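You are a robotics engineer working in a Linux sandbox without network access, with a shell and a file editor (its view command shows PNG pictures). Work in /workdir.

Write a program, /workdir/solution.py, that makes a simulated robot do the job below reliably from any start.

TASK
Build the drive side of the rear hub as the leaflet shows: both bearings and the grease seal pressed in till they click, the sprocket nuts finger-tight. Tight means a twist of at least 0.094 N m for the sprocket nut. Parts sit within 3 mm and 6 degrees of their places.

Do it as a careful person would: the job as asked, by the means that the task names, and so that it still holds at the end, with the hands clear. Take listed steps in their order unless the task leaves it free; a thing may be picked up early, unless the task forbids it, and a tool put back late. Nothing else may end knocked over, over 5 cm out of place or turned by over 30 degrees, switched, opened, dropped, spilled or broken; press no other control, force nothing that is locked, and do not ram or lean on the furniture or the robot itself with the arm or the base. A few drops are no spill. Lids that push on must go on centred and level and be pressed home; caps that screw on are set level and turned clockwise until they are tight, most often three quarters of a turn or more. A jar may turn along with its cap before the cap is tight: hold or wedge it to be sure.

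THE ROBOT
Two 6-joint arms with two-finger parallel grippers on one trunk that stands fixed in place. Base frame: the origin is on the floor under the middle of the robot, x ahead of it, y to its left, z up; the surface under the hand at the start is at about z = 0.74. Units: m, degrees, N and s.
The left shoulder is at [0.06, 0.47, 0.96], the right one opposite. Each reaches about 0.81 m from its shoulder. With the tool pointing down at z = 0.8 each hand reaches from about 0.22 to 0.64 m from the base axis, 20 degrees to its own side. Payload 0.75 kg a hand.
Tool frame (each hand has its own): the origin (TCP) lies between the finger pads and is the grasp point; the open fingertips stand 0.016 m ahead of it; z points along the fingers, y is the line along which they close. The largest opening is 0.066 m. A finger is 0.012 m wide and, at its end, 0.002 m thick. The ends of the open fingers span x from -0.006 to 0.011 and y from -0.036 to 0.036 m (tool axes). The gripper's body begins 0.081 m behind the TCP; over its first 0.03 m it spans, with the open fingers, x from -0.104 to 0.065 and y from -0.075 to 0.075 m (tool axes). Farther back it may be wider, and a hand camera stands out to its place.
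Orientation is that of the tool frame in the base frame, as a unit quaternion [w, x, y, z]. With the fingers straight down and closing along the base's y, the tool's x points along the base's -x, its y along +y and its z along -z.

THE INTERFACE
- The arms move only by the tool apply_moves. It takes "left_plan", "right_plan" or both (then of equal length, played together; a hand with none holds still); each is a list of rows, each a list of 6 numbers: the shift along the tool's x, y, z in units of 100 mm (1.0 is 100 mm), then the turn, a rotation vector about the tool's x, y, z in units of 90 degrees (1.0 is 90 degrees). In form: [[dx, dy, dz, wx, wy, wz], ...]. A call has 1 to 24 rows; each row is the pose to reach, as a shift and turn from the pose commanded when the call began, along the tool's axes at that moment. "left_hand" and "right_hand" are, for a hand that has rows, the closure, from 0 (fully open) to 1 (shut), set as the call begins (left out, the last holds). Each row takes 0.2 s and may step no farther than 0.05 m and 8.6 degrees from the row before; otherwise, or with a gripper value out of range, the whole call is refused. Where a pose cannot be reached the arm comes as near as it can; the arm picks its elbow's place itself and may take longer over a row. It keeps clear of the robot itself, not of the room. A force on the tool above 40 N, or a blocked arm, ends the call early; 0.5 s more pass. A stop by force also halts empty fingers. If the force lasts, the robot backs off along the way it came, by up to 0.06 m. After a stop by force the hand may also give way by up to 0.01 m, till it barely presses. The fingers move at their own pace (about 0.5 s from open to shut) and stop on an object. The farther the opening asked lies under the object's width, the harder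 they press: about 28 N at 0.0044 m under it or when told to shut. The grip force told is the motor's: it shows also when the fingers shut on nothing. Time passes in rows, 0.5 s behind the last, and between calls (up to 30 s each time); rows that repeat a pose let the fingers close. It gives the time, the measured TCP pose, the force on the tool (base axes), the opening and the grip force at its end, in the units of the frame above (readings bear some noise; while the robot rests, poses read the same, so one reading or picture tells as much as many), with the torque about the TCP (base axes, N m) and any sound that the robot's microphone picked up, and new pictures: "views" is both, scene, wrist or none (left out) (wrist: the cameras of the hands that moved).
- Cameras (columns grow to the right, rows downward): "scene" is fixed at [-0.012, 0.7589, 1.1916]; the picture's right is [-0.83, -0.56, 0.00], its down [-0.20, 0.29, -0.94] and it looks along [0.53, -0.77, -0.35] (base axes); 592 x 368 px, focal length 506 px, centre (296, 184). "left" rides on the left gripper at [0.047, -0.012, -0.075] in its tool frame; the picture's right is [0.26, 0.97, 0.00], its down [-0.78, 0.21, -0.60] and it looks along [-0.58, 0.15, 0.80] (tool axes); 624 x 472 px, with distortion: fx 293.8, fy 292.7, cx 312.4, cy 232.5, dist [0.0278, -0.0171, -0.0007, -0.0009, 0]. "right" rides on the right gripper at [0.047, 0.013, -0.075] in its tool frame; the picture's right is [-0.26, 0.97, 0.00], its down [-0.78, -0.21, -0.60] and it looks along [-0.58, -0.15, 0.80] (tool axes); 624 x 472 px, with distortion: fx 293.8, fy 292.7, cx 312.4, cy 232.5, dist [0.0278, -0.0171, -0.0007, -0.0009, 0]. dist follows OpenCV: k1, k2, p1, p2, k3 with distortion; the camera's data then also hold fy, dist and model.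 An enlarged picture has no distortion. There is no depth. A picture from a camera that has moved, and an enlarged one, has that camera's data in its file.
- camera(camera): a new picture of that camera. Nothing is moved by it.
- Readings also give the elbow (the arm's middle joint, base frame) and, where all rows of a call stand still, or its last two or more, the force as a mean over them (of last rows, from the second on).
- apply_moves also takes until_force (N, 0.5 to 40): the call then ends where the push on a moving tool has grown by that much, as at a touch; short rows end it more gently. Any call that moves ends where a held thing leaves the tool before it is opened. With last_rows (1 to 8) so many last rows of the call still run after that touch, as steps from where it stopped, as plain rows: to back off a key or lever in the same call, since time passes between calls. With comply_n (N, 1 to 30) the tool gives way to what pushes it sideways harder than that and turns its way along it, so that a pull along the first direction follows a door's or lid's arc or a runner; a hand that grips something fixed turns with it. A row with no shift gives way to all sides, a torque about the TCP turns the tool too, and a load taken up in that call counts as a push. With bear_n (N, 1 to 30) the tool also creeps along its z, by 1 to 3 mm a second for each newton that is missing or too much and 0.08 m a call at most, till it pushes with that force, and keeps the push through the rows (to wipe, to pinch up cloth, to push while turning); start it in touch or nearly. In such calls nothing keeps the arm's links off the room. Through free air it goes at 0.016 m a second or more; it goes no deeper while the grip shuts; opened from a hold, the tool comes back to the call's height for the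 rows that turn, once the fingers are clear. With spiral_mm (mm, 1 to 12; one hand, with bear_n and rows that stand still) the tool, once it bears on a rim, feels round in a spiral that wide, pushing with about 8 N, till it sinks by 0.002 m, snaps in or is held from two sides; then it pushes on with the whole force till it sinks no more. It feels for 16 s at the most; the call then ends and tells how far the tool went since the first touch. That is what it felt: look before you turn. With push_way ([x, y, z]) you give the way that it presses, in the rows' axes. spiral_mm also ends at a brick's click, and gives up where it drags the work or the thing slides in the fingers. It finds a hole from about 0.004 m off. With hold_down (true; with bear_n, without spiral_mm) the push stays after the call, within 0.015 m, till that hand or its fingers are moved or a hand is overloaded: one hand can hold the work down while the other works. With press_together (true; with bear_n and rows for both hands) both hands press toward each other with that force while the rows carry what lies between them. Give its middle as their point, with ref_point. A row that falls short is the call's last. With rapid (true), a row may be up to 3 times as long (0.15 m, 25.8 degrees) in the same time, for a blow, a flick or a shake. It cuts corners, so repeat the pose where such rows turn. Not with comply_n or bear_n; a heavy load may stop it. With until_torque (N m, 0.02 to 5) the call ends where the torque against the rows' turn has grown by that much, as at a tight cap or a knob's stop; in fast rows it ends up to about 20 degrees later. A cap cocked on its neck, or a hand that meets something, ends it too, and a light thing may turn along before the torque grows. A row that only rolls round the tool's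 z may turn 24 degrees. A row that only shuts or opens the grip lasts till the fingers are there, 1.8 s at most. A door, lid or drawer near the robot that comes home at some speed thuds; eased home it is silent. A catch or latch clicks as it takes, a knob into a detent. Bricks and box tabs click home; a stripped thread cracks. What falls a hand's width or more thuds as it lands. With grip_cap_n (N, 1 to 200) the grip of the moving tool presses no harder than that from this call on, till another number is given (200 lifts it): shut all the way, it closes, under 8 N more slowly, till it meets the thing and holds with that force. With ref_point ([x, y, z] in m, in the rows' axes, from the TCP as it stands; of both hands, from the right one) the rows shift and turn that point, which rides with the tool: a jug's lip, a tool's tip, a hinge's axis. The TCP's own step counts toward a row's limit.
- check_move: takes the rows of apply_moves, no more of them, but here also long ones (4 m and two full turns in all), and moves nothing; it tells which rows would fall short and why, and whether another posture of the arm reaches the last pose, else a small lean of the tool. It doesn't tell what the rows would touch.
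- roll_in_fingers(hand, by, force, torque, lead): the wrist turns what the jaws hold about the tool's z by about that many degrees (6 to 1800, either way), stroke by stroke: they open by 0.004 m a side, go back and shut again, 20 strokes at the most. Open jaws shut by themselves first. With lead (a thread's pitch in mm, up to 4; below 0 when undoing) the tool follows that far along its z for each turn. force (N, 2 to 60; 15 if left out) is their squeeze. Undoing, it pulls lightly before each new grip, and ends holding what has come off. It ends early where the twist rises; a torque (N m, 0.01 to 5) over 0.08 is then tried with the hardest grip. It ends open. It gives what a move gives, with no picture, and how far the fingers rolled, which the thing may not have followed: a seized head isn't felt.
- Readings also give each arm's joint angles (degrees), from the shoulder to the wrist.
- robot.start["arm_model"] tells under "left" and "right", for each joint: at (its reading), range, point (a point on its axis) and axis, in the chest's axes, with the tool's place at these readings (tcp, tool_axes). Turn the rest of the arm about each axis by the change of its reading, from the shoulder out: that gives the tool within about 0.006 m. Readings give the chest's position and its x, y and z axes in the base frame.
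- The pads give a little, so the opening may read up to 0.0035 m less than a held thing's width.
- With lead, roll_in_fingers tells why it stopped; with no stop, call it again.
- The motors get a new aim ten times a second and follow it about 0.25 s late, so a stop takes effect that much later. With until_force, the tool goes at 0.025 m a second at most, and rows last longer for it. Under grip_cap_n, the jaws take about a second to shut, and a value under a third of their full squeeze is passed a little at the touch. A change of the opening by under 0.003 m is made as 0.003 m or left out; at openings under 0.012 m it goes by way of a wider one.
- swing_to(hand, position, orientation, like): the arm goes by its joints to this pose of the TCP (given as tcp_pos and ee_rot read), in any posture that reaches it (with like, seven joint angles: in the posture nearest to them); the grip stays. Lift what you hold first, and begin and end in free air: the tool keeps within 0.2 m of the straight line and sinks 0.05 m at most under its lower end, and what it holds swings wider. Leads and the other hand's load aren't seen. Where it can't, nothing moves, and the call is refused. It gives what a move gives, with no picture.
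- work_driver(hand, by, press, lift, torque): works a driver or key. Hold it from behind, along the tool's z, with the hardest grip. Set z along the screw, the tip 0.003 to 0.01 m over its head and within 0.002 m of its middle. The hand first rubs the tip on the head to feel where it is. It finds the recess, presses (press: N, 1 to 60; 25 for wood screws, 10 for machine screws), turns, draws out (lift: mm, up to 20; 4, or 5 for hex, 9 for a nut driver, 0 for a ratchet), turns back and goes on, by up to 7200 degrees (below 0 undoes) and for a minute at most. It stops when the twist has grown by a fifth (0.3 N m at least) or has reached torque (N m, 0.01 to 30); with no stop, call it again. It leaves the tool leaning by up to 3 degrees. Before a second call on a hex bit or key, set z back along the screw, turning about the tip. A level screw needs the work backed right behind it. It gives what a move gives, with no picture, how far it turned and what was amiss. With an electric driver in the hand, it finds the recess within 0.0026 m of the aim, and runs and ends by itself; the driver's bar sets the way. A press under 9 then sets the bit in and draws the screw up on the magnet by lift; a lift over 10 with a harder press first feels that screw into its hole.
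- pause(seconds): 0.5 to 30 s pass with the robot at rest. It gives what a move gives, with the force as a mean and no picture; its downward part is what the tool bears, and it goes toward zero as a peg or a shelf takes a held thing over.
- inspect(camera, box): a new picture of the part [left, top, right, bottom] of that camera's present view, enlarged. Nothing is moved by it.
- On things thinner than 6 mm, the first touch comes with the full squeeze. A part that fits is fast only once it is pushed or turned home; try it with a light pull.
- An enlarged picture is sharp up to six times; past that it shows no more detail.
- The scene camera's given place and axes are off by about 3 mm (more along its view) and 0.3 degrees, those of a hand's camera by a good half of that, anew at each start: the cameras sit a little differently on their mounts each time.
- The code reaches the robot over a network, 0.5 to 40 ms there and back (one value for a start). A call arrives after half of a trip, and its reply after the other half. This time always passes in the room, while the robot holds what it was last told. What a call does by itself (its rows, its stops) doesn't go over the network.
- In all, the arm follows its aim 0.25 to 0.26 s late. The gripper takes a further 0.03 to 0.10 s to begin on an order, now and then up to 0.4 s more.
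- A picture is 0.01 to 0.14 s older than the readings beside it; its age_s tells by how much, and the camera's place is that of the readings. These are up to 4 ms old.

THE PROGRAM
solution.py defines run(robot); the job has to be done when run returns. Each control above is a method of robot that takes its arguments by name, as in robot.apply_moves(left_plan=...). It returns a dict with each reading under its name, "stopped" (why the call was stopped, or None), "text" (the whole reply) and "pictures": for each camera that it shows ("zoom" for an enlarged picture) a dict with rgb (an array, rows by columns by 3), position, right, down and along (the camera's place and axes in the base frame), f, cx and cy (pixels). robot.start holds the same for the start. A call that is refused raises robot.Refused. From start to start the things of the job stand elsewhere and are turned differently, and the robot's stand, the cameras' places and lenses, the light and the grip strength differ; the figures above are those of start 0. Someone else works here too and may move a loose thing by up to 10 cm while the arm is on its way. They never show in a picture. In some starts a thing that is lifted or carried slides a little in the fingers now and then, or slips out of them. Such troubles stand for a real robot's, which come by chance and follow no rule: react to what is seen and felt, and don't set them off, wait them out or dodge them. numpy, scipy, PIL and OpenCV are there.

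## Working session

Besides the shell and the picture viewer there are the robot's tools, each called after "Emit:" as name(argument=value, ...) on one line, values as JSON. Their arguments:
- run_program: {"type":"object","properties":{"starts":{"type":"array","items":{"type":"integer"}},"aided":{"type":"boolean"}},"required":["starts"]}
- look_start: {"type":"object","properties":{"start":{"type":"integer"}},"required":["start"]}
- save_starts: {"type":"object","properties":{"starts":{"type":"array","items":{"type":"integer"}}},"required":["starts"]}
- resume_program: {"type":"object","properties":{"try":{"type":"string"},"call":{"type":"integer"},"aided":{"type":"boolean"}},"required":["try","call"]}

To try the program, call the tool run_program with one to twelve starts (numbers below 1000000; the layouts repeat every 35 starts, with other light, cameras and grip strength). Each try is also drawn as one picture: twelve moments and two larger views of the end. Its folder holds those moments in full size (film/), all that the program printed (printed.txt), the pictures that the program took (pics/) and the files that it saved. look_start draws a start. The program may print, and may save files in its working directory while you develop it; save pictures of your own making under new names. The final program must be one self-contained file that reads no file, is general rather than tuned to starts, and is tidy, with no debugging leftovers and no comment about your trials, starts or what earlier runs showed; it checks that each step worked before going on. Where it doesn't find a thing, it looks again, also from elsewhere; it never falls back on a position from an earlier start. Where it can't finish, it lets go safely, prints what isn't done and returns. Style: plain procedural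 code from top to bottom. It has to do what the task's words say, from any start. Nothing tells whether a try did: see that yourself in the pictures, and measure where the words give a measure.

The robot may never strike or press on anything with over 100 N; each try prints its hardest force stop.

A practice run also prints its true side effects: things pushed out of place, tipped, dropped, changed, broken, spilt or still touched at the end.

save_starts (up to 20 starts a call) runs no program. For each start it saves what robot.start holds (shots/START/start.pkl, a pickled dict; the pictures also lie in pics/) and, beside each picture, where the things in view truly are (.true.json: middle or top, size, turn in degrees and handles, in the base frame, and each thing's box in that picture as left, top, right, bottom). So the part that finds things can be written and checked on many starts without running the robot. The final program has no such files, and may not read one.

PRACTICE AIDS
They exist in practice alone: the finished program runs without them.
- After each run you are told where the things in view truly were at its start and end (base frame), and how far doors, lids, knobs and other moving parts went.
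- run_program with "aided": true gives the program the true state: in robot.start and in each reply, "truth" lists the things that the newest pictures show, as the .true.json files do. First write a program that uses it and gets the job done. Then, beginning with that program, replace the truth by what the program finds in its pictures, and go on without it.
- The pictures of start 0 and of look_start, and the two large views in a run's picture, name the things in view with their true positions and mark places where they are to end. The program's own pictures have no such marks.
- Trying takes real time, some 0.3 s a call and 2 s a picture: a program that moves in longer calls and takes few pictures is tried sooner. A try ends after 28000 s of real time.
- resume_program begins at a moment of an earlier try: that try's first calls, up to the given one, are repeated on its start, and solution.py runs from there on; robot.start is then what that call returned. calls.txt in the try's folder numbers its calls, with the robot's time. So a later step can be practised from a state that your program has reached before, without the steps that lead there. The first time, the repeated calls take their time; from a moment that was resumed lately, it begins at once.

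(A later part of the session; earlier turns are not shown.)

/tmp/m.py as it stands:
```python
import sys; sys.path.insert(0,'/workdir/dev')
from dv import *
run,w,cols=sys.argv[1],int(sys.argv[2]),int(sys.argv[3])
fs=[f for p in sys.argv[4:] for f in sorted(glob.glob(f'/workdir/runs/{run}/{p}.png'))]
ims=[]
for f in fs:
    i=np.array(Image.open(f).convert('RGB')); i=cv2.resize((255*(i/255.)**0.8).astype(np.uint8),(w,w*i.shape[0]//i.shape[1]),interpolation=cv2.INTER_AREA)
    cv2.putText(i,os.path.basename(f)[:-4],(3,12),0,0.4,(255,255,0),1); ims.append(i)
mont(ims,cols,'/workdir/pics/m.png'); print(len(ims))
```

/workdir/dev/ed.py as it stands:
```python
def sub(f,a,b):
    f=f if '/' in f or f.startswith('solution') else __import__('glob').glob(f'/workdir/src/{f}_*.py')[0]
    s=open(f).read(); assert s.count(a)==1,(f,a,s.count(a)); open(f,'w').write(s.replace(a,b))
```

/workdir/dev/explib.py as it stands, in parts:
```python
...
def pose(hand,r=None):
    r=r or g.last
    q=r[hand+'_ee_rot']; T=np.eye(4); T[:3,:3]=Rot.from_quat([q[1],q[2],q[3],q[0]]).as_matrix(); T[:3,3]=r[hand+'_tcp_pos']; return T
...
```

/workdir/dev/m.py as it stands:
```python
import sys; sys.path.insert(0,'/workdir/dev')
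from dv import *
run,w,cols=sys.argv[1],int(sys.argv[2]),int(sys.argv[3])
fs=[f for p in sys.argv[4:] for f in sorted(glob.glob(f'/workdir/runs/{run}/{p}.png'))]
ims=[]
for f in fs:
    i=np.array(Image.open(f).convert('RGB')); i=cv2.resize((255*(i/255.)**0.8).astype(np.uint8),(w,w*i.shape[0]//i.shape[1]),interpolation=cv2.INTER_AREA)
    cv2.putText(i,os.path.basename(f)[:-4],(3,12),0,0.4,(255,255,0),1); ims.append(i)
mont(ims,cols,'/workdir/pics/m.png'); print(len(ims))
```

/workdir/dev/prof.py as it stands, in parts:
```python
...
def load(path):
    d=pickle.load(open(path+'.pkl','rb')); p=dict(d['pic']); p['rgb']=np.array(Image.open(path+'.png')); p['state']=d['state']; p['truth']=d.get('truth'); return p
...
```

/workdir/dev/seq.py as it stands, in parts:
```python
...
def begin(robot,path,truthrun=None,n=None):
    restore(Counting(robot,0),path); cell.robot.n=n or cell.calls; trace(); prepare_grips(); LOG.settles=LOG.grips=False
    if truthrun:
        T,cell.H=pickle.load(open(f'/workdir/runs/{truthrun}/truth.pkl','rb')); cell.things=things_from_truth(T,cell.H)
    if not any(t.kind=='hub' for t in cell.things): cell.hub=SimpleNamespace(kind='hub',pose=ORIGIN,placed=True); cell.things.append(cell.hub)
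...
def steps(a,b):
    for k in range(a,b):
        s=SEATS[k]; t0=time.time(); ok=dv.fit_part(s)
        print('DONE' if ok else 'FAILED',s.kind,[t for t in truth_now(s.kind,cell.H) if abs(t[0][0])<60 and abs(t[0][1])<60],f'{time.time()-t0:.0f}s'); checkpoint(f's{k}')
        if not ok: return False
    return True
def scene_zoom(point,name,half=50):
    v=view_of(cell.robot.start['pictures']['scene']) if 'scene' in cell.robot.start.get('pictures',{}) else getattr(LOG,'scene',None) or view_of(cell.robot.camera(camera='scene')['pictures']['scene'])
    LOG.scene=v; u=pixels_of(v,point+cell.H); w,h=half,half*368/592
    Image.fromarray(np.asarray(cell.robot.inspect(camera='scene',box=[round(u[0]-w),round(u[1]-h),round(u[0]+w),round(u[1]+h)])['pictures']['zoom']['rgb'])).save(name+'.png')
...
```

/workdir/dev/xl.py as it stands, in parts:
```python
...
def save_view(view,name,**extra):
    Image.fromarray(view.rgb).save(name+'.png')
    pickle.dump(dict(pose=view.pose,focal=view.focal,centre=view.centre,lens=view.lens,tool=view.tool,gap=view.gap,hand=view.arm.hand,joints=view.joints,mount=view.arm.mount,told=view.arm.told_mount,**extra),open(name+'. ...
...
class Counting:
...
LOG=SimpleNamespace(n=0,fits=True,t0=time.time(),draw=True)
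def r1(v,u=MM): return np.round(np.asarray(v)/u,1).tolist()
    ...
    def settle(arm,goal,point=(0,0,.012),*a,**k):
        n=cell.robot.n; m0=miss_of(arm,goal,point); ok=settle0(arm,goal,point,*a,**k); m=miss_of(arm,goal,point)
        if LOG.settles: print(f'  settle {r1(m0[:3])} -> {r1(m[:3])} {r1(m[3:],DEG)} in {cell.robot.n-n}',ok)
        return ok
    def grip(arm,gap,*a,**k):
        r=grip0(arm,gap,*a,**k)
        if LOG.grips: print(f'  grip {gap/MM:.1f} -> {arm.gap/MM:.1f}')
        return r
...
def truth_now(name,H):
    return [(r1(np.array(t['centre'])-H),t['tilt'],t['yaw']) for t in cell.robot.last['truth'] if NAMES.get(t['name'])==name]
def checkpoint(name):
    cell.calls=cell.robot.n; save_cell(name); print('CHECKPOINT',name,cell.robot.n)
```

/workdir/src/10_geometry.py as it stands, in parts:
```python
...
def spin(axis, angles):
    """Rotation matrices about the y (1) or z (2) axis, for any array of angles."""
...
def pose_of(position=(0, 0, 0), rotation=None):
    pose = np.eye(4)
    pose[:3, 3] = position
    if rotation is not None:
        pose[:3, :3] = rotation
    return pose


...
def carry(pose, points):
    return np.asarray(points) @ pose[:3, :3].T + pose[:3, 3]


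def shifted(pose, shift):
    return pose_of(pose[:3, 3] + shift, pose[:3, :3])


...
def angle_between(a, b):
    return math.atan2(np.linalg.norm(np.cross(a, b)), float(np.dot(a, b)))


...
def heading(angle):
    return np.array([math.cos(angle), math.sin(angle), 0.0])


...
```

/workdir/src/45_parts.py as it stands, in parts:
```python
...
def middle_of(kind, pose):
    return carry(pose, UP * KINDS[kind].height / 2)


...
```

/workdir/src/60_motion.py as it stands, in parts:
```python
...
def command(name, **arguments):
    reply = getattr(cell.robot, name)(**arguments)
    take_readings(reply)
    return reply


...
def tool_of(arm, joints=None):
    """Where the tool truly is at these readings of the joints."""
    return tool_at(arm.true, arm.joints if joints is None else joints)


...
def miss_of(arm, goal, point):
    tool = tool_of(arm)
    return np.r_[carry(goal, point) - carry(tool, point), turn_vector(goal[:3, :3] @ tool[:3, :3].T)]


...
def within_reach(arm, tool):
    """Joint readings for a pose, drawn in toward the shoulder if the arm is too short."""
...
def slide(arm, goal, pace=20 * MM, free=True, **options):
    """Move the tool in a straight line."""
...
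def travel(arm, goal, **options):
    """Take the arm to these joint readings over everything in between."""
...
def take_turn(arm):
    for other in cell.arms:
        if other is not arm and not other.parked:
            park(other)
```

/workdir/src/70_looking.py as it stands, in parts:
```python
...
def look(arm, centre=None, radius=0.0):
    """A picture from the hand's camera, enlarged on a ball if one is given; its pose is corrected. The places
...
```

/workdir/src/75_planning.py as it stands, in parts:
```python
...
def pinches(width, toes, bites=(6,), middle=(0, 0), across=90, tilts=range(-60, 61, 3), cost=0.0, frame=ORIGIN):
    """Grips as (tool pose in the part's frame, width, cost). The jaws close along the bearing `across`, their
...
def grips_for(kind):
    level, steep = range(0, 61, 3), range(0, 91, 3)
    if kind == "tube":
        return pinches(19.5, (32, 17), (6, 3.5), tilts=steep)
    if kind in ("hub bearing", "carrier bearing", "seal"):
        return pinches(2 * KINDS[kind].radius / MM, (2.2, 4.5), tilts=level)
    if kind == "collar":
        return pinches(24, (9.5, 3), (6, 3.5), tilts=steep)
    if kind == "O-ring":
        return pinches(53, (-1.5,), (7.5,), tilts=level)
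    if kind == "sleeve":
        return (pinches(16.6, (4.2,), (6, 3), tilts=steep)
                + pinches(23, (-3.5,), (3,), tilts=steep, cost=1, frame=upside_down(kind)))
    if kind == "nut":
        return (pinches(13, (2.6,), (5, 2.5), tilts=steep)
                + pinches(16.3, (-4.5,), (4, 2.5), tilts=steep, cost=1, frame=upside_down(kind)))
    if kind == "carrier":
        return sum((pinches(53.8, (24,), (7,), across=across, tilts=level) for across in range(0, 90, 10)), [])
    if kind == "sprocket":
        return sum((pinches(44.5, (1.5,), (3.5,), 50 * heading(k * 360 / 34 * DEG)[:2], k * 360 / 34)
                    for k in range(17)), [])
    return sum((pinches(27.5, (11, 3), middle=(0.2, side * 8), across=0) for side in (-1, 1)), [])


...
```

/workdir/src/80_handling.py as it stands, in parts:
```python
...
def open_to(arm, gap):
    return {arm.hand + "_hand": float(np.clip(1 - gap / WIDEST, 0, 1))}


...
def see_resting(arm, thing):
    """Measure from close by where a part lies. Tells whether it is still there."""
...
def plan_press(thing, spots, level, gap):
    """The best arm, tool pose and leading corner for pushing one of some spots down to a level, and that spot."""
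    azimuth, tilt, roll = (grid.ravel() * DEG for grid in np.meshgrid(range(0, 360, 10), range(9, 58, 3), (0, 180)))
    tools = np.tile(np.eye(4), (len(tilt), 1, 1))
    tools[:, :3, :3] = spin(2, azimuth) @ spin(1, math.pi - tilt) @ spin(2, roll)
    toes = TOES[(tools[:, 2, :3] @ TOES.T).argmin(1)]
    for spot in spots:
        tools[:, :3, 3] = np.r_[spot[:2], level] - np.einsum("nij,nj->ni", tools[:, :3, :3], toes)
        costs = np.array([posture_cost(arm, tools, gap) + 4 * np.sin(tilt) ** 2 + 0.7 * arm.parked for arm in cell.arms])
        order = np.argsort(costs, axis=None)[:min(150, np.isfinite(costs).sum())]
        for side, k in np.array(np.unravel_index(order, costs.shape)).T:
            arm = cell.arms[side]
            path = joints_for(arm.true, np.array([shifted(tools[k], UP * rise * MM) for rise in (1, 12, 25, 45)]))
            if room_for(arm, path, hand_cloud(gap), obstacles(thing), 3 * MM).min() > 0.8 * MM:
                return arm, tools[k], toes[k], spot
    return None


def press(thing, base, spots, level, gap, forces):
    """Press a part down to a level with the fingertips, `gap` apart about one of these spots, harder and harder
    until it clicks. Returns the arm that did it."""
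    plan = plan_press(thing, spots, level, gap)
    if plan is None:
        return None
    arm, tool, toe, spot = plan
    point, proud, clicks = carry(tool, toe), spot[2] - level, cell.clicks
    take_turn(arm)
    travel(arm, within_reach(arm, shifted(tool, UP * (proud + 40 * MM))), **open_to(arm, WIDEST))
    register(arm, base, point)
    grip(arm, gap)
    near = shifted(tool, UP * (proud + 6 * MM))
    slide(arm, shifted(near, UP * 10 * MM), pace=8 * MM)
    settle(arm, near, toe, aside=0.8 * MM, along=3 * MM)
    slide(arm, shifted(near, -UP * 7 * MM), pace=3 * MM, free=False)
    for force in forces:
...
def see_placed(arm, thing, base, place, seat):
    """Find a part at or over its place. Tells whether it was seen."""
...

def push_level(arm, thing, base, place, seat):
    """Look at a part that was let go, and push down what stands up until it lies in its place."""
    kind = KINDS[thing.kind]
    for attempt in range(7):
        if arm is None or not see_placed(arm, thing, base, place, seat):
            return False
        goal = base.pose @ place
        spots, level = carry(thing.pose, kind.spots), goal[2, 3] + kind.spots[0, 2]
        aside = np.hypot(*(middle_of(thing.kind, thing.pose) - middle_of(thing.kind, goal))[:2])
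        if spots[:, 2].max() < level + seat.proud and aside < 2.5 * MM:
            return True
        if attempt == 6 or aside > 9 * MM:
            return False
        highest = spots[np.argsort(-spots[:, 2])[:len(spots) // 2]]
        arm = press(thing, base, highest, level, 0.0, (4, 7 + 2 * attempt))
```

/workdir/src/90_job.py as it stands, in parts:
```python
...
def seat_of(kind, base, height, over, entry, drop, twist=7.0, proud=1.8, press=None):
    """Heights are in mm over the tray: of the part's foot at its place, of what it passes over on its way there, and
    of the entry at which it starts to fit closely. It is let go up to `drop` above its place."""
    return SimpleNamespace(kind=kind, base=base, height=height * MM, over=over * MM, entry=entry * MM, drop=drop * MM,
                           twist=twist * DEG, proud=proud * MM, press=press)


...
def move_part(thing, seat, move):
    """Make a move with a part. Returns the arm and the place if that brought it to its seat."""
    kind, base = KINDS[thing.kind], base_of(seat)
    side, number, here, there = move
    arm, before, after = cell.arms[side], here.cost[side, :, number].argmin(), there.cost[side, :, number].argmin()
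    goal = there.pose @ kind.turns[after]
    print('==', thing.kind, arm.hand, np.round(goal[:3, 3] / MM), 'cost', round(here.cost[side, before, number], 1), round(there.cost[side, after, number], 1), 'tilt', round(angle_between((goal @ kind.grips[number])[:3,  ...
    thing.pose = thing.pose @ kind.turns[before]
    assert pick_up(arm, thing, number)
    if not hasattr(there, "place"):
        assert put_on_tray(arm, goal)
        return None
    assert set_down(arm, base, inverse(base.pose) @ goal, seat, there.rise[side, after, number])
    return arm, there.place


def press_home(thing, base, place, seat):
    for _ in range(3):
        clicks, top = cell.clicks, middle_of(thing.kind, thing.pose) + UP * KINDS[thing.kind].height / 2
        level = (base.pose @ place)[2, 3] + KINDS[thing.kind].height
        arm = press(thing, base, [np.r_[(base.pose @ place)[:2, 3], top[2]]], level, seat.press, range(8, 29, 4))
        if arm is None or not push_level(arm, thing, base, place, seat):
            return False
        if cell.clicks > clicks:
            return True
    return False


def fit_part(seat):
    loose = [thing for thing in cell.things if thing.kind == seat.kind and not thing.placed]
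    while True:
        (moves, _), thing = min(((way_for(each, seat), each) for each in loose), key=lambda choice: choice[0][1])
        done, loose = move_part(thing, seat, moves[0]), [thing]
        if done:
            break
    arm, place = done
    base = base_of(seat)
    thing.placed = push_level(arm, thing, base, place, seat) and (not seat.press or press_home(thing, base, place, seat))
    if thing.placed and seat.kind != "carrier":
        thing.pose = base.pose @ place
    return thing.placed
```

View /workdir/pics/m.png

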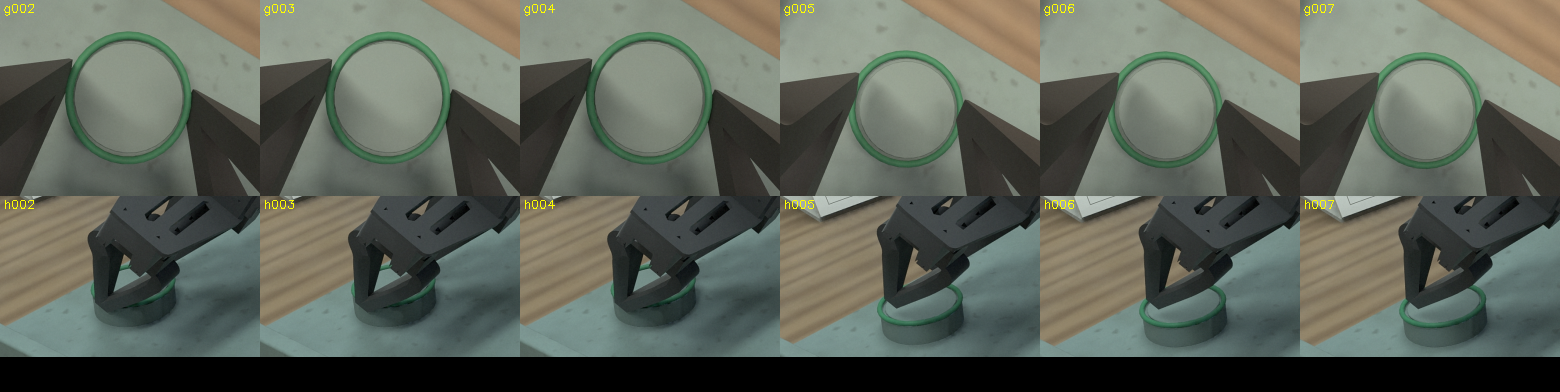

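```bash
cd /workdir; cat > solution.py <<'E'
import sys; sys.path.insert(0,'/workdir/dev')
from seq import *
def run(robot):
    begin(robot,'035_start0/s5')
    thing=[t for t in cell.things if t.kind=='O-ring'][0]; arm=cell.arms[0]
    take_turn(arm)
    rho=22*DEG; g=11*MM
    def tool_for():
        R=spin(2,-20*DEG)@spin(1,math.pi-rho)@spin(2,math.pi/2); c=thing.pose[:3,3]
        mid=np.r_[(c-22.8*MM*heading(-20*DEG))[:2],16*MM-g/2*math.sin(rho)]
        return pose_of(mid-R@TIP,R)
    travel(arm,within_reach(arm,shifted(tool_for(),UP*.045)), **open_to(arm, WIDEST))
    def pk(tag):
        c=carry(tool_of(arm),TIP)+.02*heading(-20*DEG)
        LOG.n+=1; save_view(dv.look(arm,c,.04),f'g{LOG.n:03d}'); scene_zoom(c,f'h{LOG.n:03d}')
        print(tag,LOG.n,r1(arm.gap),truth_now('O-ring',cell.H),r1(miss_of(arm,tool,TIP)[:3]))
    print(see_resting(arm,thing), r1(thing.pose[:3,3]))
    tool = tool_for()
    grip(arm, g)
    near = shifted(tool, UP * 6 * MM)
    slide(arm, near); settle(arm, near,TIP, aside=.7 * MM, along=2 * MM)
    slide(arm, shifted(tool, UP * -3 * MM), pace=2 * MM,free=False); pk('open')
    grip(arm,0,5); pk('shut')
    slide(arm,shifted(tool_of(arm),UP*30*MM),pace=3*MM); pk('up')
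    for t in (5,20): command('pause',seconds=t); pk('up')
    checkpoint('a')
E
```

```text
(no output)
```

Emit:
resume_program(try="035_start0", call=285, aided=true)

```text
start 0: the program ran to its end; ended at 439 s after 22 calls; force stops 0; side effects: hub ring is still touched; picture: runs/041_start0/film.png
truly, at the start (base frame, m): distance tube middle [0.63, 0.356, 0.772], turned -63.0 degrees; sealing ring middle [0.6, 0.3, 0.765], turned -90.0 degrees; cush rubber middle [0.46, 0.147, 0.759], turned 121.0 degrees; cush rubber middle [0.473, 0.337, 0.759], turned -98.0 degrees; cush rubber middle [0.503, 0.24, 0.759], turned 101.0 degrees; cush rubber middle [0.393, 0.245, 0.759], turned 92.0 degrees; flanged sleeve middle [0.356, 0.146, 0.756], turned -144.0 degrees; sprocket carrier middle [0.575, -0.185, 0.769], turned -90.0 degrees; axle collar middle [0.346, 0.085, 0.759], turned 138.0 degrees; rear sprocket middle [0.423, -0.27, 0.762], turned -90.0 degrees; hub bearing middle [0.643, 0.251, 0.755], turned 49.0 degrees; carrier bearing middle [0.657, -0.305, 0.753], turned -119.0 degrees; grease seal middle [0.517, -0.301, 0.753], turned 2.0 degrees; sprocket nut middle [0.404, 0.067, 0.754], turned -90.0 degrees; sprocket nut middle [0.351, -0.093, 0.754], turned -132.0 degrees; sprocket nut middle [0.561, 0.16, 0.754], turned -86.0 degrees
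truly, at the end (base frame, m): sealing ring middle [0.605, 0.3, 0.802], turned -90.0 degrees; cush rubber middle [0.53, 0.045, 0.819], turned 91.0 degrees; cush rubber middle [0.531, -0.043, 0.819], turned -92.0 degrees; cush rubber middle [0.575, 0.001, 0.819], turned 2.0 degrees; cush rubber middle [0.487, 0.001, 0.819], turned -180.0 degrees; flanged sleeve middle [0.356, 0.146, 0.756], turned -144.0 degrees; sprocket carrier middle [0.575, -0.185, 0.769], turned -90.0 degrees; axle collar middle [0.346, 0.085, 0.759], turned 138.0 degrees; rear sprocket middle [0.423, -0.27, 0.762], turned -90.0 degrees; hub bearing middle [0.53, 0.0, 0.828], turned 33.0 degrees; carrier bearing middle [0.657, -0.305, 0.753], turned -119.0 degrees; sprocket nut middle [0.404, 0.067, 0.754], turned -90.0 degrees; sprocket nut middle [0.561, 0.16, 0.754], turned -86.0 degrees; sprocket nut middle [0.577, 0.124, 0.754], turned 99.0 degrees; bearing driver middle [0.39, 0.3, 0.78], turned -90.0 degrees; rear hub middle [0.53, 0.0, 0.813], turned -90.0 degrees
True [69.8, 300.7, 14.5]
open 2 10.9 [([70.0, 300.0, 16.0], 0, -90.0)] [-0.6, 0.6, -0.0]
shut 3 5.9 [([72.0, 300.0, 16.0], 0, -90.0)] [-0.4, -0.1, -0.8]
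up 4 4.0 [([72.0, 300.0, 45.0], 0, -90.0)] [0.0, 0.2, -30.1]
up 5 4.0 [([73.0, 300.0, 48.0], 1, -90.0)] [-1.3, 0.2, -32.6]
up 6 4.0 [([75.0, 300.0, 53.0], 2, -90.0)] [-3.4, -0.3, -37.7]
CHECKPOINT a 307
```

```bash
cd /workdir; python3 dev/m.py 041_start0 310 5 'g0*' 'h0*'
```

```text
10
```

View /workdir/pics/m.png

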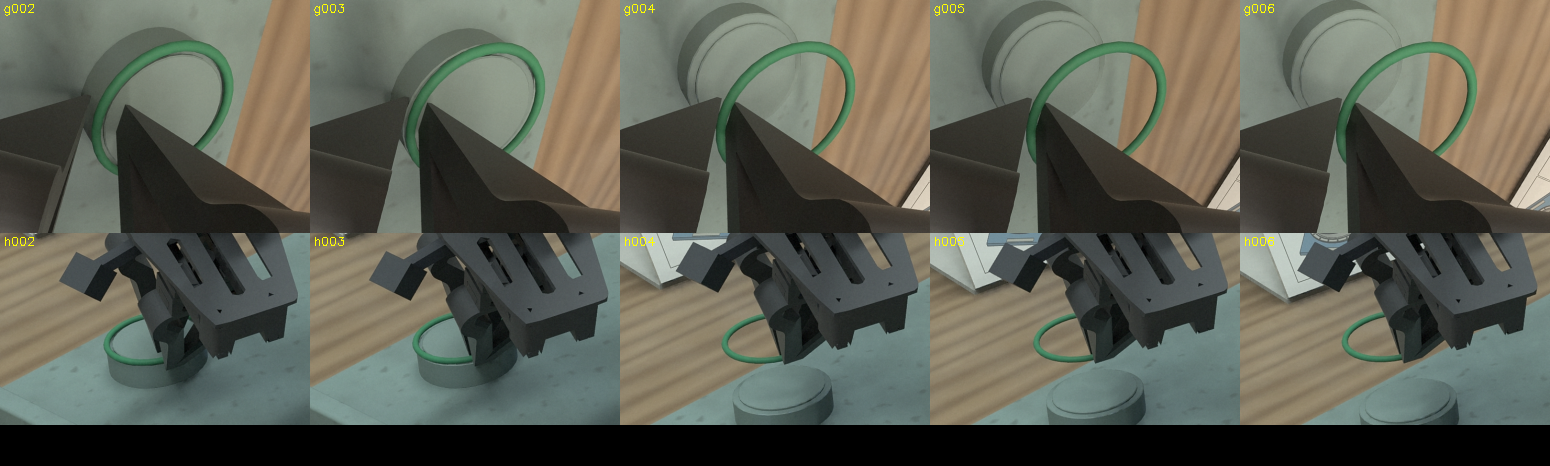

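```bash
cd /workdir; python3 - <<'E'
import sys; sys.path.insert(0,'dev')
from ed import sub
sub('75','''        return pinches(53, (-1.5,), (7.5,), tilts=level)
''','''        rolled = [pose_of(np.array([-25, 0, 1.5]) * MM, spin(1, -roll * DEG)) for roll in (20, 25, 30, 35)]
        return (pinches(4, (1,), (3,), middle=(0, 25), tilts=range(-45, 46, 3), cost=1)
                + sum((pinches(4, (-0.6,), (0,), across=0, tilts=[0], frame=frame) for frame in rolled), []))
''')
sub('80','''    grip(arm, 0, 6 if thing.kind == "O-ring" else 200)
''','''    if thing.kind == "O-ring":
        slide(arm, tool @ pose_of(UP * 4.5 * MM), pace=2 * MM, free=False)
    grip(arm, 0, 9 if thing.kind == "O-ring" else 200)
''')
sub('90','seat_of("O-ring", "hub", 80, 129, 87, 7, twist=0, proud=1.5)','seat_of("O-ring", "hub", 80, 129, 88, 8, twist=0, proud=1.5)')
E
cat > solution.py <<'E'
import sys; sys.path.insert(0,'/workdir/dev')
from seq import *
def run(robot):
    begin(robot,'035_start0/s5')
    steps(6,13)
E
```

```text
(no output)
```

Emit:
resume_program(try="035_start0", call=285, aided=true)

```text
start 0: the program crashed; ended at 546 s after 106 calls; force stops 0; side effects: none; picture: runs/042_start0/film.png
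truly, at the start (base frame, m): distance tube middle [0.63, 0.356, 0.772], turned -63.0 degrees; sealing ring middle [0.6, 0.3, 0.765], turned -90.0 degrees; cush rubber middle [0.46, 0.147, 0.759], turned 121.0 degrees; cush rubber middle [0.473, 0.337, 0.759], turned -98.0 degrees; cush rubber middle [0.503, 0.24, 0.759], turned 101.0 degrees; cush rubber middle [0.393, 0.245, 0.759], turned 92.0 degrees; flanged sleeve middle [0.356, 0.146, 0.756], turned -144.0 degrees; sprocket carrier middle [0.575, -0.185, 0.769], turned -90.0 degrees; axle collar middle [0.346, 0.085, 0.759], turned 138.0 degrees; rear sprocket middle [0.423, -0.27, 0.762], turned -90.0 degrees; hub bearing middle [0.643, 0.251, 0.755], turned 49.0 degrees; carrier bearing middle [0.657, -0.305, 0.753], turned -119.0 degrees; grease seal middle [0.517, -0.301, 0.753], turned 2.0 degrees; sprocket nut middle [0.404, 0.067, 0.754], turned -90.0 degrees; sprocket nut middle [0.351, -0.093, 0.754], turned -132.0 degrees; sprocket nut middle [0.561, 0.16, 0.754], turned -86.0 degrees
truly, at the end (base frame, m): sprocket carrier middle [0.53, 0.0, 0.837], turned 0.0 degrees; axle collar middle [0.346, 0.085, 0.759], turned 138.0 degrees; rear sprocket middle [0.423, -0.27, 0.762], turned -90.0 degrees; carrier bearing middle [0.656, -0.307, 0.753], turned -119.0 degrees; grease seal middle [0.517, -0.301, 0.753], turned 2.0 degrees; sprocket nut middle [0.404, 0.067, 0.754], turned -90.0 degrees; sprocket nut middle [0.351, -0.093, 0.754], turned -132.0 degrees; sprocket nut middle [0.561, 0.16, 0.754], turned -86.0 degrees; sprocket nut middle [0.577, 0.124, 0.754], turned 99.0 degrees; rear hub middle [0.53, 0.0, 0.813], turned -90.0 degrees; bearing driver middle [0.39, 0.3, 0.78], turned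 -90.0 degrees; hub job board middle [0.495, 0.0, 0.754], turned -90.0 degrees; leaflet middle [0.853, 0.016, 0.873], turned -99.0 degrees
== O-ring left [ 0.  0. 80.] cost 1.7 2.3 tilt 25 roll 0 rise 6
   in [-0.2  0.9 -2. ] 2.0
   rise 6.0 6.0
   seen O-ring 0.97 160 [ 0.2 -0.1 -0.4  0.   0.2  0. ]
DONE O-ring [([0.0, 0.0, 81.0], 0, -137.0)] 79s
CHECKPOINT s6 318
== sleeve left [ 0.  0. 86.] cost 0.5 0.8 tilt 33 roll 0 rise 0
   in [-0.2  0.  -9.5] 6.0
   rise 0.3 0.0
   seen sleeve 0.97 175 [-0.3  0.2 -0.2  0.1  0.2  0. ]
DONE sleeve [([0.0, 0.0, 92.0], 0, 159.0)] 77s
CHECKPOINT s7 347
== carrier right [ 0.  0. 69.] cost 0.5 0.5 tilt 33 roll 0 rise 0
   in [-0.5  0.5 -6.9] 6.0
   rise 1.6 0.0
   seen carrier 0.92 999 [-0.5 -0.1  0.8 -0.1 -0.   0.4]
DONE carrier [([0.0, 0.0, 88.0], 0, 0.0)] 79s
CHECKPOINT s8 381
== carrier bearing right [-0. -0. 89.] cost 0.5 2.9 tilt 45 roll 0 rise 20
  !! 390 apply_moves stopped in row 4 (right hand): the held thing left the tool; the commanded pose is now the measured one
Traceback (most recent call last):
  File "solution.py", line 5, in run
    steps(6,13)
    ~~~~~^^^^^^
  File "/workdir/dev/seq.py", line 13, in steps
    s=SEATS[k]; t0=time.time(); ok=dv.fit_part(s)
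                                   ~~~~~~~~~~~^^^
  File "/workdir/src/90_job.py", line 93, in fit_part
    done, loose = move_part(thing, seat, moves[0]), [thing]
                  ~~~~~~~~~^^^^^^^^^^^^^^^^^^^^^^^
  File "/workdir/src/90_job.py", line 69, in move_part
    assert pick_up(arm, thing, number)
           ~~~~~~~^^^^^^^^^^^^^^^^^^^^
AssertionError
```

```bash
cd /workdir; tail -12 runs/042_start0/fits.txt | head -7; python3 - <<'E'
import pickle
T,H=pickle.load(open('/workdir/runs/017_start0/truth.pkl','rb'))
print([t for t in T if t['name']=='carrier bearing'])
E
n=$(grep -n "see_resting carrier bearing" runs/042_start0/fits.txt | awk '{print $2}'); m=$(printf "f%03d" $((10#${n#f}+1))); python3 dev/m.py 042_start0 620 2 $n $m
```

```text
  f020 register hub share 0.92 n181 d [-0.4, -0.1, 0.1] [0.0, 0.2, 0.5]
  f021 see_held carrier share 0.92 n870 d [0.0, -0.0, -0.0] [0.0, -0.0, 0.0]
  f022 register hub share 0.96 n172 d [-0.0, 0.4, -0.9] [0.2, 0.1, -0.5]
  f023 see_placed carrier share 0.92 n999 d [-0.5, -0.1, 0.8] [-0.1, -0.0, 0.4]
  f024 see_resting carrier bearing share 0.93 n511 d [-0.6, 0.2, 0.8] [0.0, -0.4, -0.2]
  f025 see_held carrier bearing share 0.35 n159 d [-2.7, 0.1, 0.6] [1.4, 17.0, 0.6]
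  f026 see_held carrier bearing share 0.27 n129 d [-4.4, -0.4, -2.5] [1.2, 9.2, -0.4]
[{'name': 'carrier bearing', 'centre': [0.657, -0.305, 0.753], 'size': [0.04, 0.04, 0.012], 'yaw': -119.0, 'tilt': 22, 'foot_top_z': [0.737, 0.768]}]
2
```

View /workdir/pics/m.png

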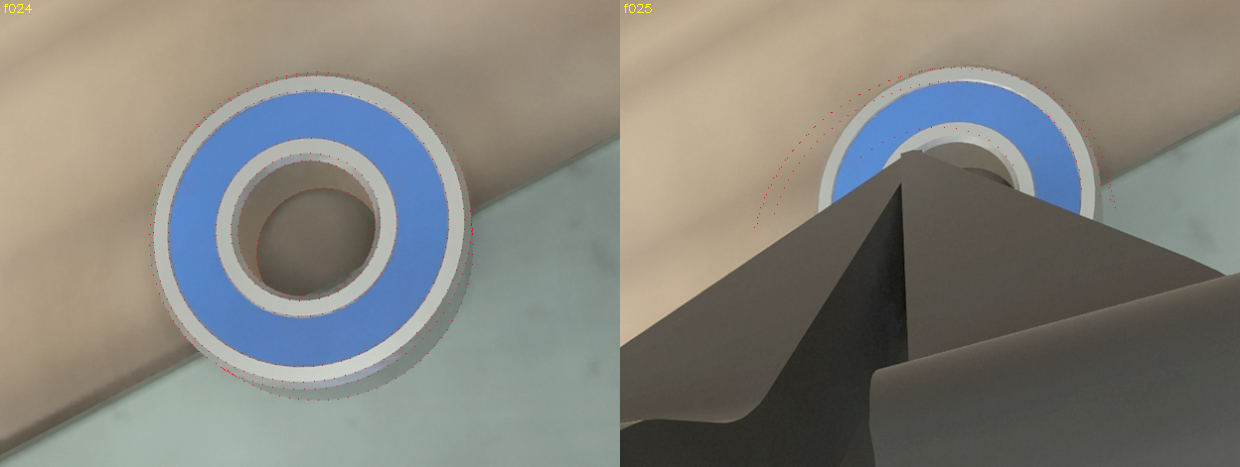

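```bash
cd /workdir; cat > solution.py <<'E'
import sys; sys.path.insert(0,'/workdir/dev')
from seq import *
def run(robot):
    begin(robot,'042_start0/s8')
    g0=dv.grip
    def grip(arm,gap,*a):
        def pk(tag):
            c=carry(tool_of(arm),TIP); LOG.n+=1; save_view(dv.look(arm,c,.035),f'g{LOG.n:03d}'); scene_zoom(c,f'h{LOG.n:03d}')
            print(tag,LOG.n,r1(arm.gap),truth_now('carrier bearing',cell.H),r1(c))
        if gap==0: pk('open')
        g0(arm,gap,*a)
        if gap==0: pk('shut'); command('pause',seconds=2); pk('shut')
    dv.grip=grip
    steps(9,10)
E
```

```text
(no output)
```

Emit:
resume_program(try="042_start0", call=381, aided=true)

```text
start 0: the program ran to its end; ended at 571 s after 35 calls; force stops 0; side effects: none; picture: runs/043_start0/film.png
truly, at the start (base frame, m): distance tube middle [0.63, 0.356, 0.772], turned -63.0 degrees; sealing ring middle [0.6, 0.3, 0.765], turned -90.0 degrees; cush rubber middle [0.46, 0.147, 0.759], turned 121.0 degrees; cush rubber middle [0.473, 0.337, 0.759], turned -98.0 degrees; cush rubber middle [0.503, 0.24, 0.759], turned 101.0 degrees; cush rubber middle [0.393, 0.245, 0.759], turned 92.0 degrees; flanged sleeve middle [0.356, 0.146, 0.756], turned -144.0 degrees; sprocket carrier middle [0.575, -0.185, 0.769], turned -90.0 degrees; axle collar middle [0.346, 0.085, 0.759], turned 138.0 degrees; rear sprocket middle [0.423, -0.27, 0.762], turned -90.0 degrees; hub bearing middle [0.643, 0.251, 0.755], turned 49.0 degrees; carrier bearing middle [0.657, -0.305, 0.753], turned -119.0 degrees; grease seal middle [0.517, -0.301, 0.753], turned 2.0 degrees; sprocket nut middle [0.404, 0.067, 0.754], turned -90.0 degrees; sprocket nut middle [0.351, -0.093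, 0.754], turned -132.0 degrees; sprocket nut middle [0.561, 0.16, 0.754], turned -86.0 degrees
truly, at the end (base frame, m): flanged sleeve middle [0.53, 0.0, 0.841], turned 156.0 degrees; sprocket carrier middle [0.53, 0.001, 0.837], turned 1.0 degrees; axle collar middle [0.346, 0.085, 0.759], turned 138.0 degrees; rear sprocket middle [0.423, -0.27, 0.762], turned -90.0 degrees; carrier bearing middle [0.53, 0.001, 0.851], turned -33.0 degrees; grease seal middle [0.517, -0.301, 0.753], turned 2.0 degrees; sprocket nut middle [0.404, 0.067, 0.754], turned -90.0 degrees; sprocket nut middle [0.351, -0.093, 0.754], turned -132.0 degrees; sprocket nut middle [0.561, 0.16, 0.754], turned -86.0 degrees; sprocket nut middle [0.577, 0.124, 0.754], turned 99.0 degrees; rear hub middle [0.53, 0.0, 0.813], turned -90.0 degrees; hub job board middle [0.495, 0.0, 0.754], turned -90.0 degrees; bearing driver middle [0.39, 0.3, 0.78], turned -90.0 degrees; leaflet middle [0.853, 0.016, 0.873], turned -99.0 degrees
== carrier bearing right [-0. -0. 89.] cost 0.5 2.9 tilt 45 roll 0 rise 20
open 2 47.7 [([127.0, -305.0, 4.0], 22, -119.0)] [130.7, -306.3, 3.3]
shut 3 38.7 [([127.0, -305.0, 4.0], 22, -119.0)] [130.4, -306.0, 2.3]
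shut 4 38.7 [([127.0, -305.0, 4.0], 22, -119.0)] [130.4, -306.0, 2.3]
   in [0.4 0.2 0.4] -1.8
   rise 18.6 20.0
   seen carrier bearing 0.99 386 [-0.1 -0.6  8.4 -3.8  3.  -0. ]
FAILED carrier bearing [([0.0, 1.0, 102.0], 5, -33.0)] 89s
CHECKPOINT s9 416
```

```bash
cd /workdir; python3 dev/m.py 043_start0 500 3 'g00[2-4]' 'h00[2-4]'
```

```text
6
```

View /workdir/pics/m.png

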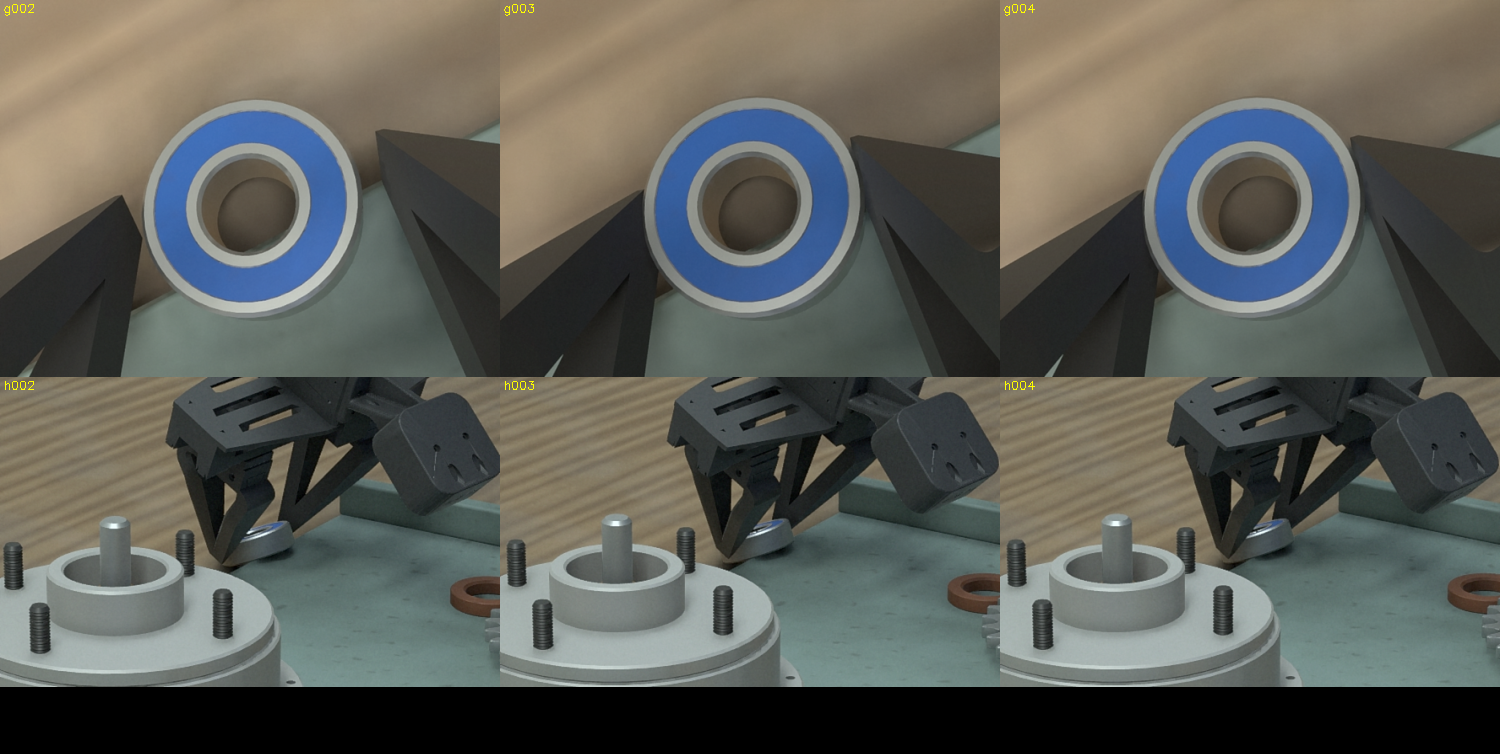

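```bash
cd /workdir; python3 - <<'E'
import sys; sys.path.insert(0,'dev')
from ed import sub
sub('75','''    if kind in ("hub bearing", "carrier bearing", "seal"):
        return pinches(2 * KINDS[kind].radius / MM, (2.2, 4.5), tilts=level)
''','''    if kind in ("hub bearing", "carrier bearing", "seal"):
        return pinches(2 * KINDS[kind].radius / MM, (2.8,) if kind == "seal" else (4.8,), (6.5,), tilts=level)
''')
s=open('src/80_handling.py').read()
s=s[:s.index('def push_level')]+'''def push_home(arm, thing, base, place, seat):
    """Look at a part that was let go, and push down what stands up until it lies in its place. A press fit must
    also have clicked."""
    kind, clicks = KINDS[thing.kind], cell.clicks
    for attempt in range(8):
        if arm is None or not see_placed(arm, thing, base, place, seat):
            return False
        goal, middle = base.pose @ place, middle_of(thing.kind, thing.pose)
        spots, level = carry(thing.pose, kind.spots), goal[2, 3] + kind.spots[0, 2]
        aside, top = np.hypot(*(middle - middle_of(thing.kind, goal))[:2]), spots[:, 2].max()
        if top < level + seat.proud and aside < 2.5 * MM and (cell.clicks > clicks or not seat.press):
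            return True
        if attempt == 7 or aside > 9 * MM:
            return False
        if seat.press and aside < 2.5 * MM and angle_between(thing.pose[:3, 2], UP) < (4 if attempt % 2 else 7) * DEG:
            plan = plan_press(thing, [np.r_[goal[:2, 3], top]], level, seat.press)
            arm = plan and press(base, plan, seat.press, range(8, 29, 4))
        else:
            highest = spots[np.argsort(-spots[:, 2])[:len(spots) // 2]]
            plans = (plan_press(thing, highest, max(level, top - depth * MM), 0.0) for depth in (30, 8, 4, 2))
            plan = next((plan for plan in plans if plan), None)
            arm = plan and press(base, plan, 0.0, (4, 7 + 2 * attempt))
'''
open('src/80_handling.py','w').write(s)
sub('80','''    """The best arm, tool pose and leading corner for pushing one of some spots down to a level, and that spot."""''','''    """The best arm, tool pose and leading corner for pushing one of some spots down to a level, with the fingertips
    `gap` apart about it, and how far that is."""''')
sub('80','return arm, tools[k], toes[k], spot\n','return arm, tools[k], toes[k], spot[2] - level\n')
sub('80','''def press(thing, base, spots, level, gap, forces):
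    """Press a part down to a level with the fingertips, `gap` apart about one of these spots, harder and harder
    until it clicks. Returns the arm that did it."""
    plan = plan_press(thing, spots, level, gap)
    if plan is None:
        return None
    arm, tool, toe, spot = plan
    point, proud, clicks = carry(tool, toe), spot[2] - level, cell.clicks
''','''def press(base, plan, gap, forces):
    """Press as planned, harder and harder until something clicks. Returns the arm that did it."""
    arm, tool, toe, proud = plan
    point, clicks = carry(tool, toe), cell.clicks
''')
s=open('src/90_job.py').read()
s=s[:s.index('def press_home')]+s[s.index('def fit_part'):]
s=s.replace("push_level(arm, thing, base, place, seat) and (not seat.press or press_home(thing, base, place, seat))","push_home(arm, thing, base, place, seat)")
s=s.replace("seat, there.rise[side, after, number])","seat, there.rise[side, after, number] - 1.5 * MM)")
open('src/90_job.py','w').write(s)
E
cat > solution.py <<'E'
import sys; sys.path.insert(0,'/workdir/dev')
from seq import *
def run(robot):
    begin(robot,'042_start0/s8')
    steps(9,13)
E
```

```text
(no output)
```

Emit:
resume_program(try="042_start0", call=381, aided=true)

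```text
start 0: the program crashed; ended at 601 s after 55 calls; force stops 0; side effects: none; picture: runs/044_start0/film.png
truly, at the start (base frame, m): distance tube middle [0.63, 0.356, 0.772], turned -63.0 degrees; sealing ring middle [0.6, 0.3, 0.765], turned -90.0 degrees; cush rubber middle [0.46, 0.147, 0.759], turned 121.0 degrees; cush rubber middle [0.473, 0.337, 0.759], turned -98.0 degrees; cush rubber middle [0.503, 0.24, 0.759], turned 101.0 degrees; cush rubber middle [0.393, 0.245, 0.759], turned 92.0 degrees; flanged sleeve middle [0.356, 0.146, 0.756], turned -144.0 degrees; sprocket carrier middle [0.575, -0.185, 0.769], turned -90.0 degrees; axle collar middle [0.346, 0.085, 0.759], turned 138.0 degrees; rear sprocket middle [0.423, -0.27, 0.762], turned -90.0 degrees; hub bearing middle [0.643, 0.251, 0.755], turned 49.0 degrees; carrier bearing middle [0.657, -0.305, 0.753], turned -119.0 degrees; grease seal middle [0.517, -0.301, 0.753], turned 2.0 degrees; sprocket nut middle [0.404, 0.067, 0.754], turned -90.0 degrees; sprocket nut middle [0.351, -0.093, 0.754], turned -132.0 degrees; sprocket nut middle [0.561, 0.16, 0.754], turned -86.0 degrees
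truly, at the end (base frame, m): sprocket carrier middle [0.53, 0.0, 0.837], turned 0.0 degrees; axle collar middle [0.346, 0.085, 0.759], turned 138.0 degrees; rear sprocket middle [0.423, -0.27, 0.762], turned -90.0 degrees; grease seal middle [0.518, -0.301, 0.753], turned 2.0 degrees; sprocket nut middle [0.404, 0.067, 0.754], turned -90.0 degrees; sprocket nut middle [0.351, -0.093, 0.754], turned -132.0 degrees; sprocket nut middle [0.561, 0.16, 0.754], turned -86.0 degrees; sprocket nut middle [0.577, 0.124, 0.754], turned 99.0 degrees; rear hub middle [0.53, 0.0, 0.813], turned -90.0 degrees; hub job board middle [0.495, 0.0, 0.754], turned -90.0 degrees; bearing driver middle [0.39, 0.3, 0.78], turned -90.0 degrees
== carrier bearing right [-0. -0. 89.] cost 0.6 2.9 tilt 45 roll 0 rise 16
   in [-0.1 -0.2 -4.4] 3.7
   rise 13.8 14.5
   seen carrier bearing 0.93 357 [-0.1 -0.5  1.9 -0.1  0.   0. ]
  !! 421 apply_moves heard: snap
   pressed 16 [ 1.1  1.6  0.2  1.2  0.5 -0. ]
   seen carrier bearing 0.95 412 [-0.1  0.1  0.6  0.7  0.5  0. ]
DONE carrier bearing [([0.0, 0.0, 94.0], 0, -35.0)] 111s
CHECKPOINT s9 426
== seal right [ -0.  -0. 101.] cost 0.5 1.5 tilt 33 roll 0 rise 6
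Traceback (most recent call last):
  File "solution.py", line 5, in run
    steps(9,13)
    ~~~~~^^^^^^
  File "/workdir/dev/seq.py", line 13, in steps
    s=SEATS[k]; t0=time.time(); ok=dv.fit_part(s)
                                   ~~~~~~~~~~~^^^
  File "/workdir/src/90_job.py", line 81, in fit_part
    done, loose = move_part(thing, seat, moves[0]), [thing]
                  ~~~~~~~~~^^^^^^^^^^^^^^^^^^^^^^^
  File "/workdir/src/90_job.py", line 69, in move_part
    assert pick_up(arm, thing, number)
           ~~~~~~~^^^^^^^^^^^^^^^^^^^^
AssertionError
```

```bash
cd /workdir; tail -9 runs/044_start0/fits.txt | head -4; tail -11 runs/044_start0/calls.txt | tr '\n' ';'; n=$(grep -n "see_resting seal" runs/044_start0/fits.txt | awk '{print $2}'); m=$(printf "f%03d" $((10#${n#f}+1))); python3 dev/m.py 044_start0 620 2 $n $m
```

```text
  f004 see_held carrier bearing share 0.98 n447 d [0.0, -0.0, -0.0] [0.0, -0.0, 0.0]
  f005 register carrier share 0.86 n461 d [0.1, -0.2, 0.3] [-0.0, 0.1, -0.0]
  f006 see_held carrier bearing share 0.87 n447 d [0.0, 0.0, 0.0] [-0.0, 0.0, 0.0]
  f007 register carrier share 0.93 n694 d [-0.1, -0.1, -0.0] [-0.1, 0.0, -0.2]
426 588.2 s inspect;427 592.7 s apply_moves;428 592.7 s inspect;429 594.3 s apply_moves;430 595.2 s apply_moves;431 596.3 s apply_moves;432 597.0 s apply_moves;433 597.8 s apply_moves;434 599.2 s apply_moves;435 600.1 s apply_moves;436 601.3 s apply_moves;1
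```

View /workdir/pics/m.png

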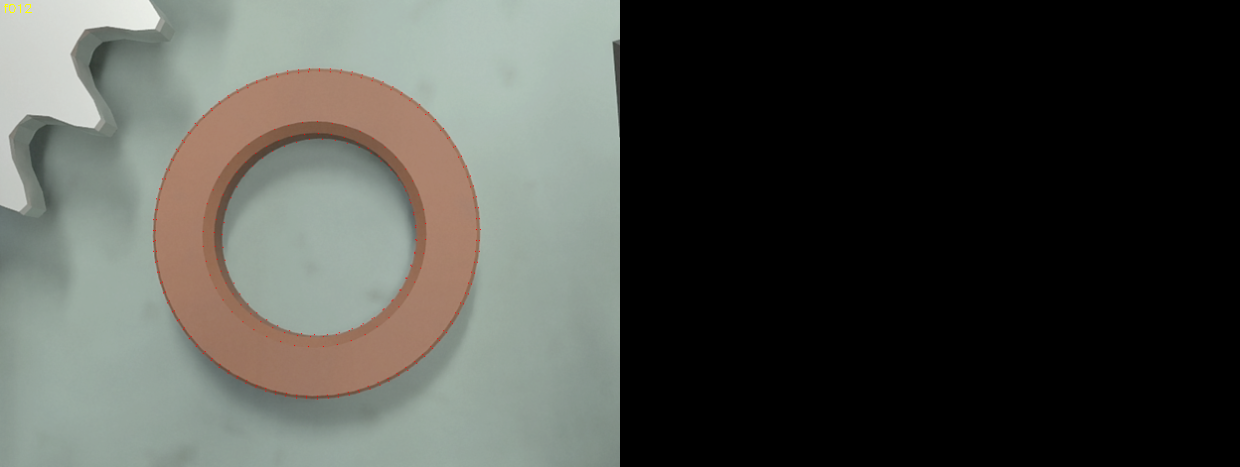

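```bash
cd /workdir; cat >> dev/seq.py <<'E'
def watch_grips(kind,r=.035):
    g0=dv.grip
    def grip(arm,gap,*a):
        def pk(tag):
            c=carry(tool_of(arm),TIP); LOG.n+=1; save_view(dv.look(arm,c,r),f'g{LOG.n:03d}'); scene_zoom(c,f'h{LOG.n:03d}')
            print(tag,LOG.n,r1(arm.gap),truth_now(kind,cell.H),r1(c))
        if gap==0: pk('open')
        g0(arm,gap,*a)
        if gap==0: pk('shut')
    dv.grip=grip
E
cat > solution.py <<'E'
import sys; sys.path.insert(0,'/workdir/dev')
from seq import *
def run(robot):
    begin(robot,'044_start0/s9'); watch_grips('seal')
    steps(10,11)
E
```

```text
(no output)
```

Emit:
resume_program(try="044_start0", call=426, aided=true)

```text
start 0: the program crashed; ended at 604 s after 17 calls; force stops 0; side effects: none; picture: runs/045_start0/film.png
truly, at the start (base frame, m): distance tube middle [0.63, 0.356, 0.772], turned -63.0 degrees; sealing ring middle [0.6, 0.3, 0.765], turned -90.0 degrees; cush rubber middle [0.46, 0.147, 0.759], turned 121.0 degrees; cush rubber middle [0.473, 0.337, 0.759], turned -98.0 degrees; cush rubber middle [0.503, 0.24, 0.759], turned 101.0 degrees; cush rubber middle [0.393, 0.245, 0.759], turned 92.0 degrees; flanged sleeve middle [0.356, 0.146, 0.756], turned -144.0 degrees; sprocket carrier middle [0.575, -0.185, 0.769], turned -90.0 degrees; axle collar middle [0.346, 0.085, 0.759], turned 138.0 degrees; rear sprocket middle [0.423, -0.27, 0.762], turned -90.0 degrees; hub bearing middle [0.643, 0.251, 0.755], turned 49.0 degrees; carrier bearing middle [0.657, -0.305, 0.753], turned -119.0 degrees; grease seal middle [0.517, -0.301, 0.753], turned 2.0 degrees; sprocket nut middle [0.404, 0.067, 0.754], turned -90.0 degrees; sprocket nut middle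 [0.351, -0.093, 0.754], turned -132.0 degrees; sprocket nut middle [0.561, 0.16, 0.754], turned -86.0 degrees
truly, at the end (base frame, m): sprocket carrier middle [0.53, 0.0, 0.837], turned 0.0 degrees; axle collar middle [0.346, 0.085, 0.759], turned 138.0 degrees; rear sprocket middle [0.423, -0.27, 0.762], turned -90.0 degrees; grease seal middle [0.519, -0.301, 0.753], turned 2.0 degrees; sprocket nut middle [0.404, 0.067, 0.754], turned -90.0 degrees; sprocket nut middle [0.351, -0.093, 0.754], turned -132.0 degrees; sprocket nut middle [0.561, 0.16, 0.754], turned -86.0 degrees; sprocket nut middle [0.577, 0.124, 0.754], turned 99.0 degrees; rear hub middle [0.53, 0.0, 0.813], turned -90.0 degrees; hub job board middle [0.495, 0.0, 0.754], turned -90.0 degrees; bearing driver middle [0.39, 0.3, 0.78], turned -90.0 degrees
== seal right [ -0.  -0. 101.] cost 0.5 1.5 tilt 33 roll 0 rise 6
open 2 47.7 [([-13.0, -301.0, 4.0], 0, 2.0)] [-14.1, -297.5, 5.2]
shut 3 26.4 [([-11.0, -301.0, 4.0], 0, 2.0)] [-12.7, -297.6, 5.0]
Traceback (most recent call last):
  File "solution.py", line 5, in run
    steps(10,11)
    ~~~~~^^^^^^^
  File "/workdir/dev/seq.py", line 13, in steps
    s=SEATS[k]; t0=time.time(); ok=dv.fit_part(s)
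                                   ~~~~~~~~~~~^^^
  File "/workdir/src/90_job.py", line 81, in fit_part
    done, loose = move_part(thing, seat, moves[0]), [thing]
                  ~~~~~~~~~^^^^^^^^^^^^^^^^^^^^^^^
  File "/workdir/src/90_job.py", line 69, in move_part
    assert pick_up(arm, thing, number)
           ~~~~~~~^^^^^^^^^^^^^^^^^^^^
AssertionError
```

```bash
cd /workdir; python3 dev/m.py 045_start0 390 4 'g00[2-4]' 'h00[2-4]'
```

```text
4
```

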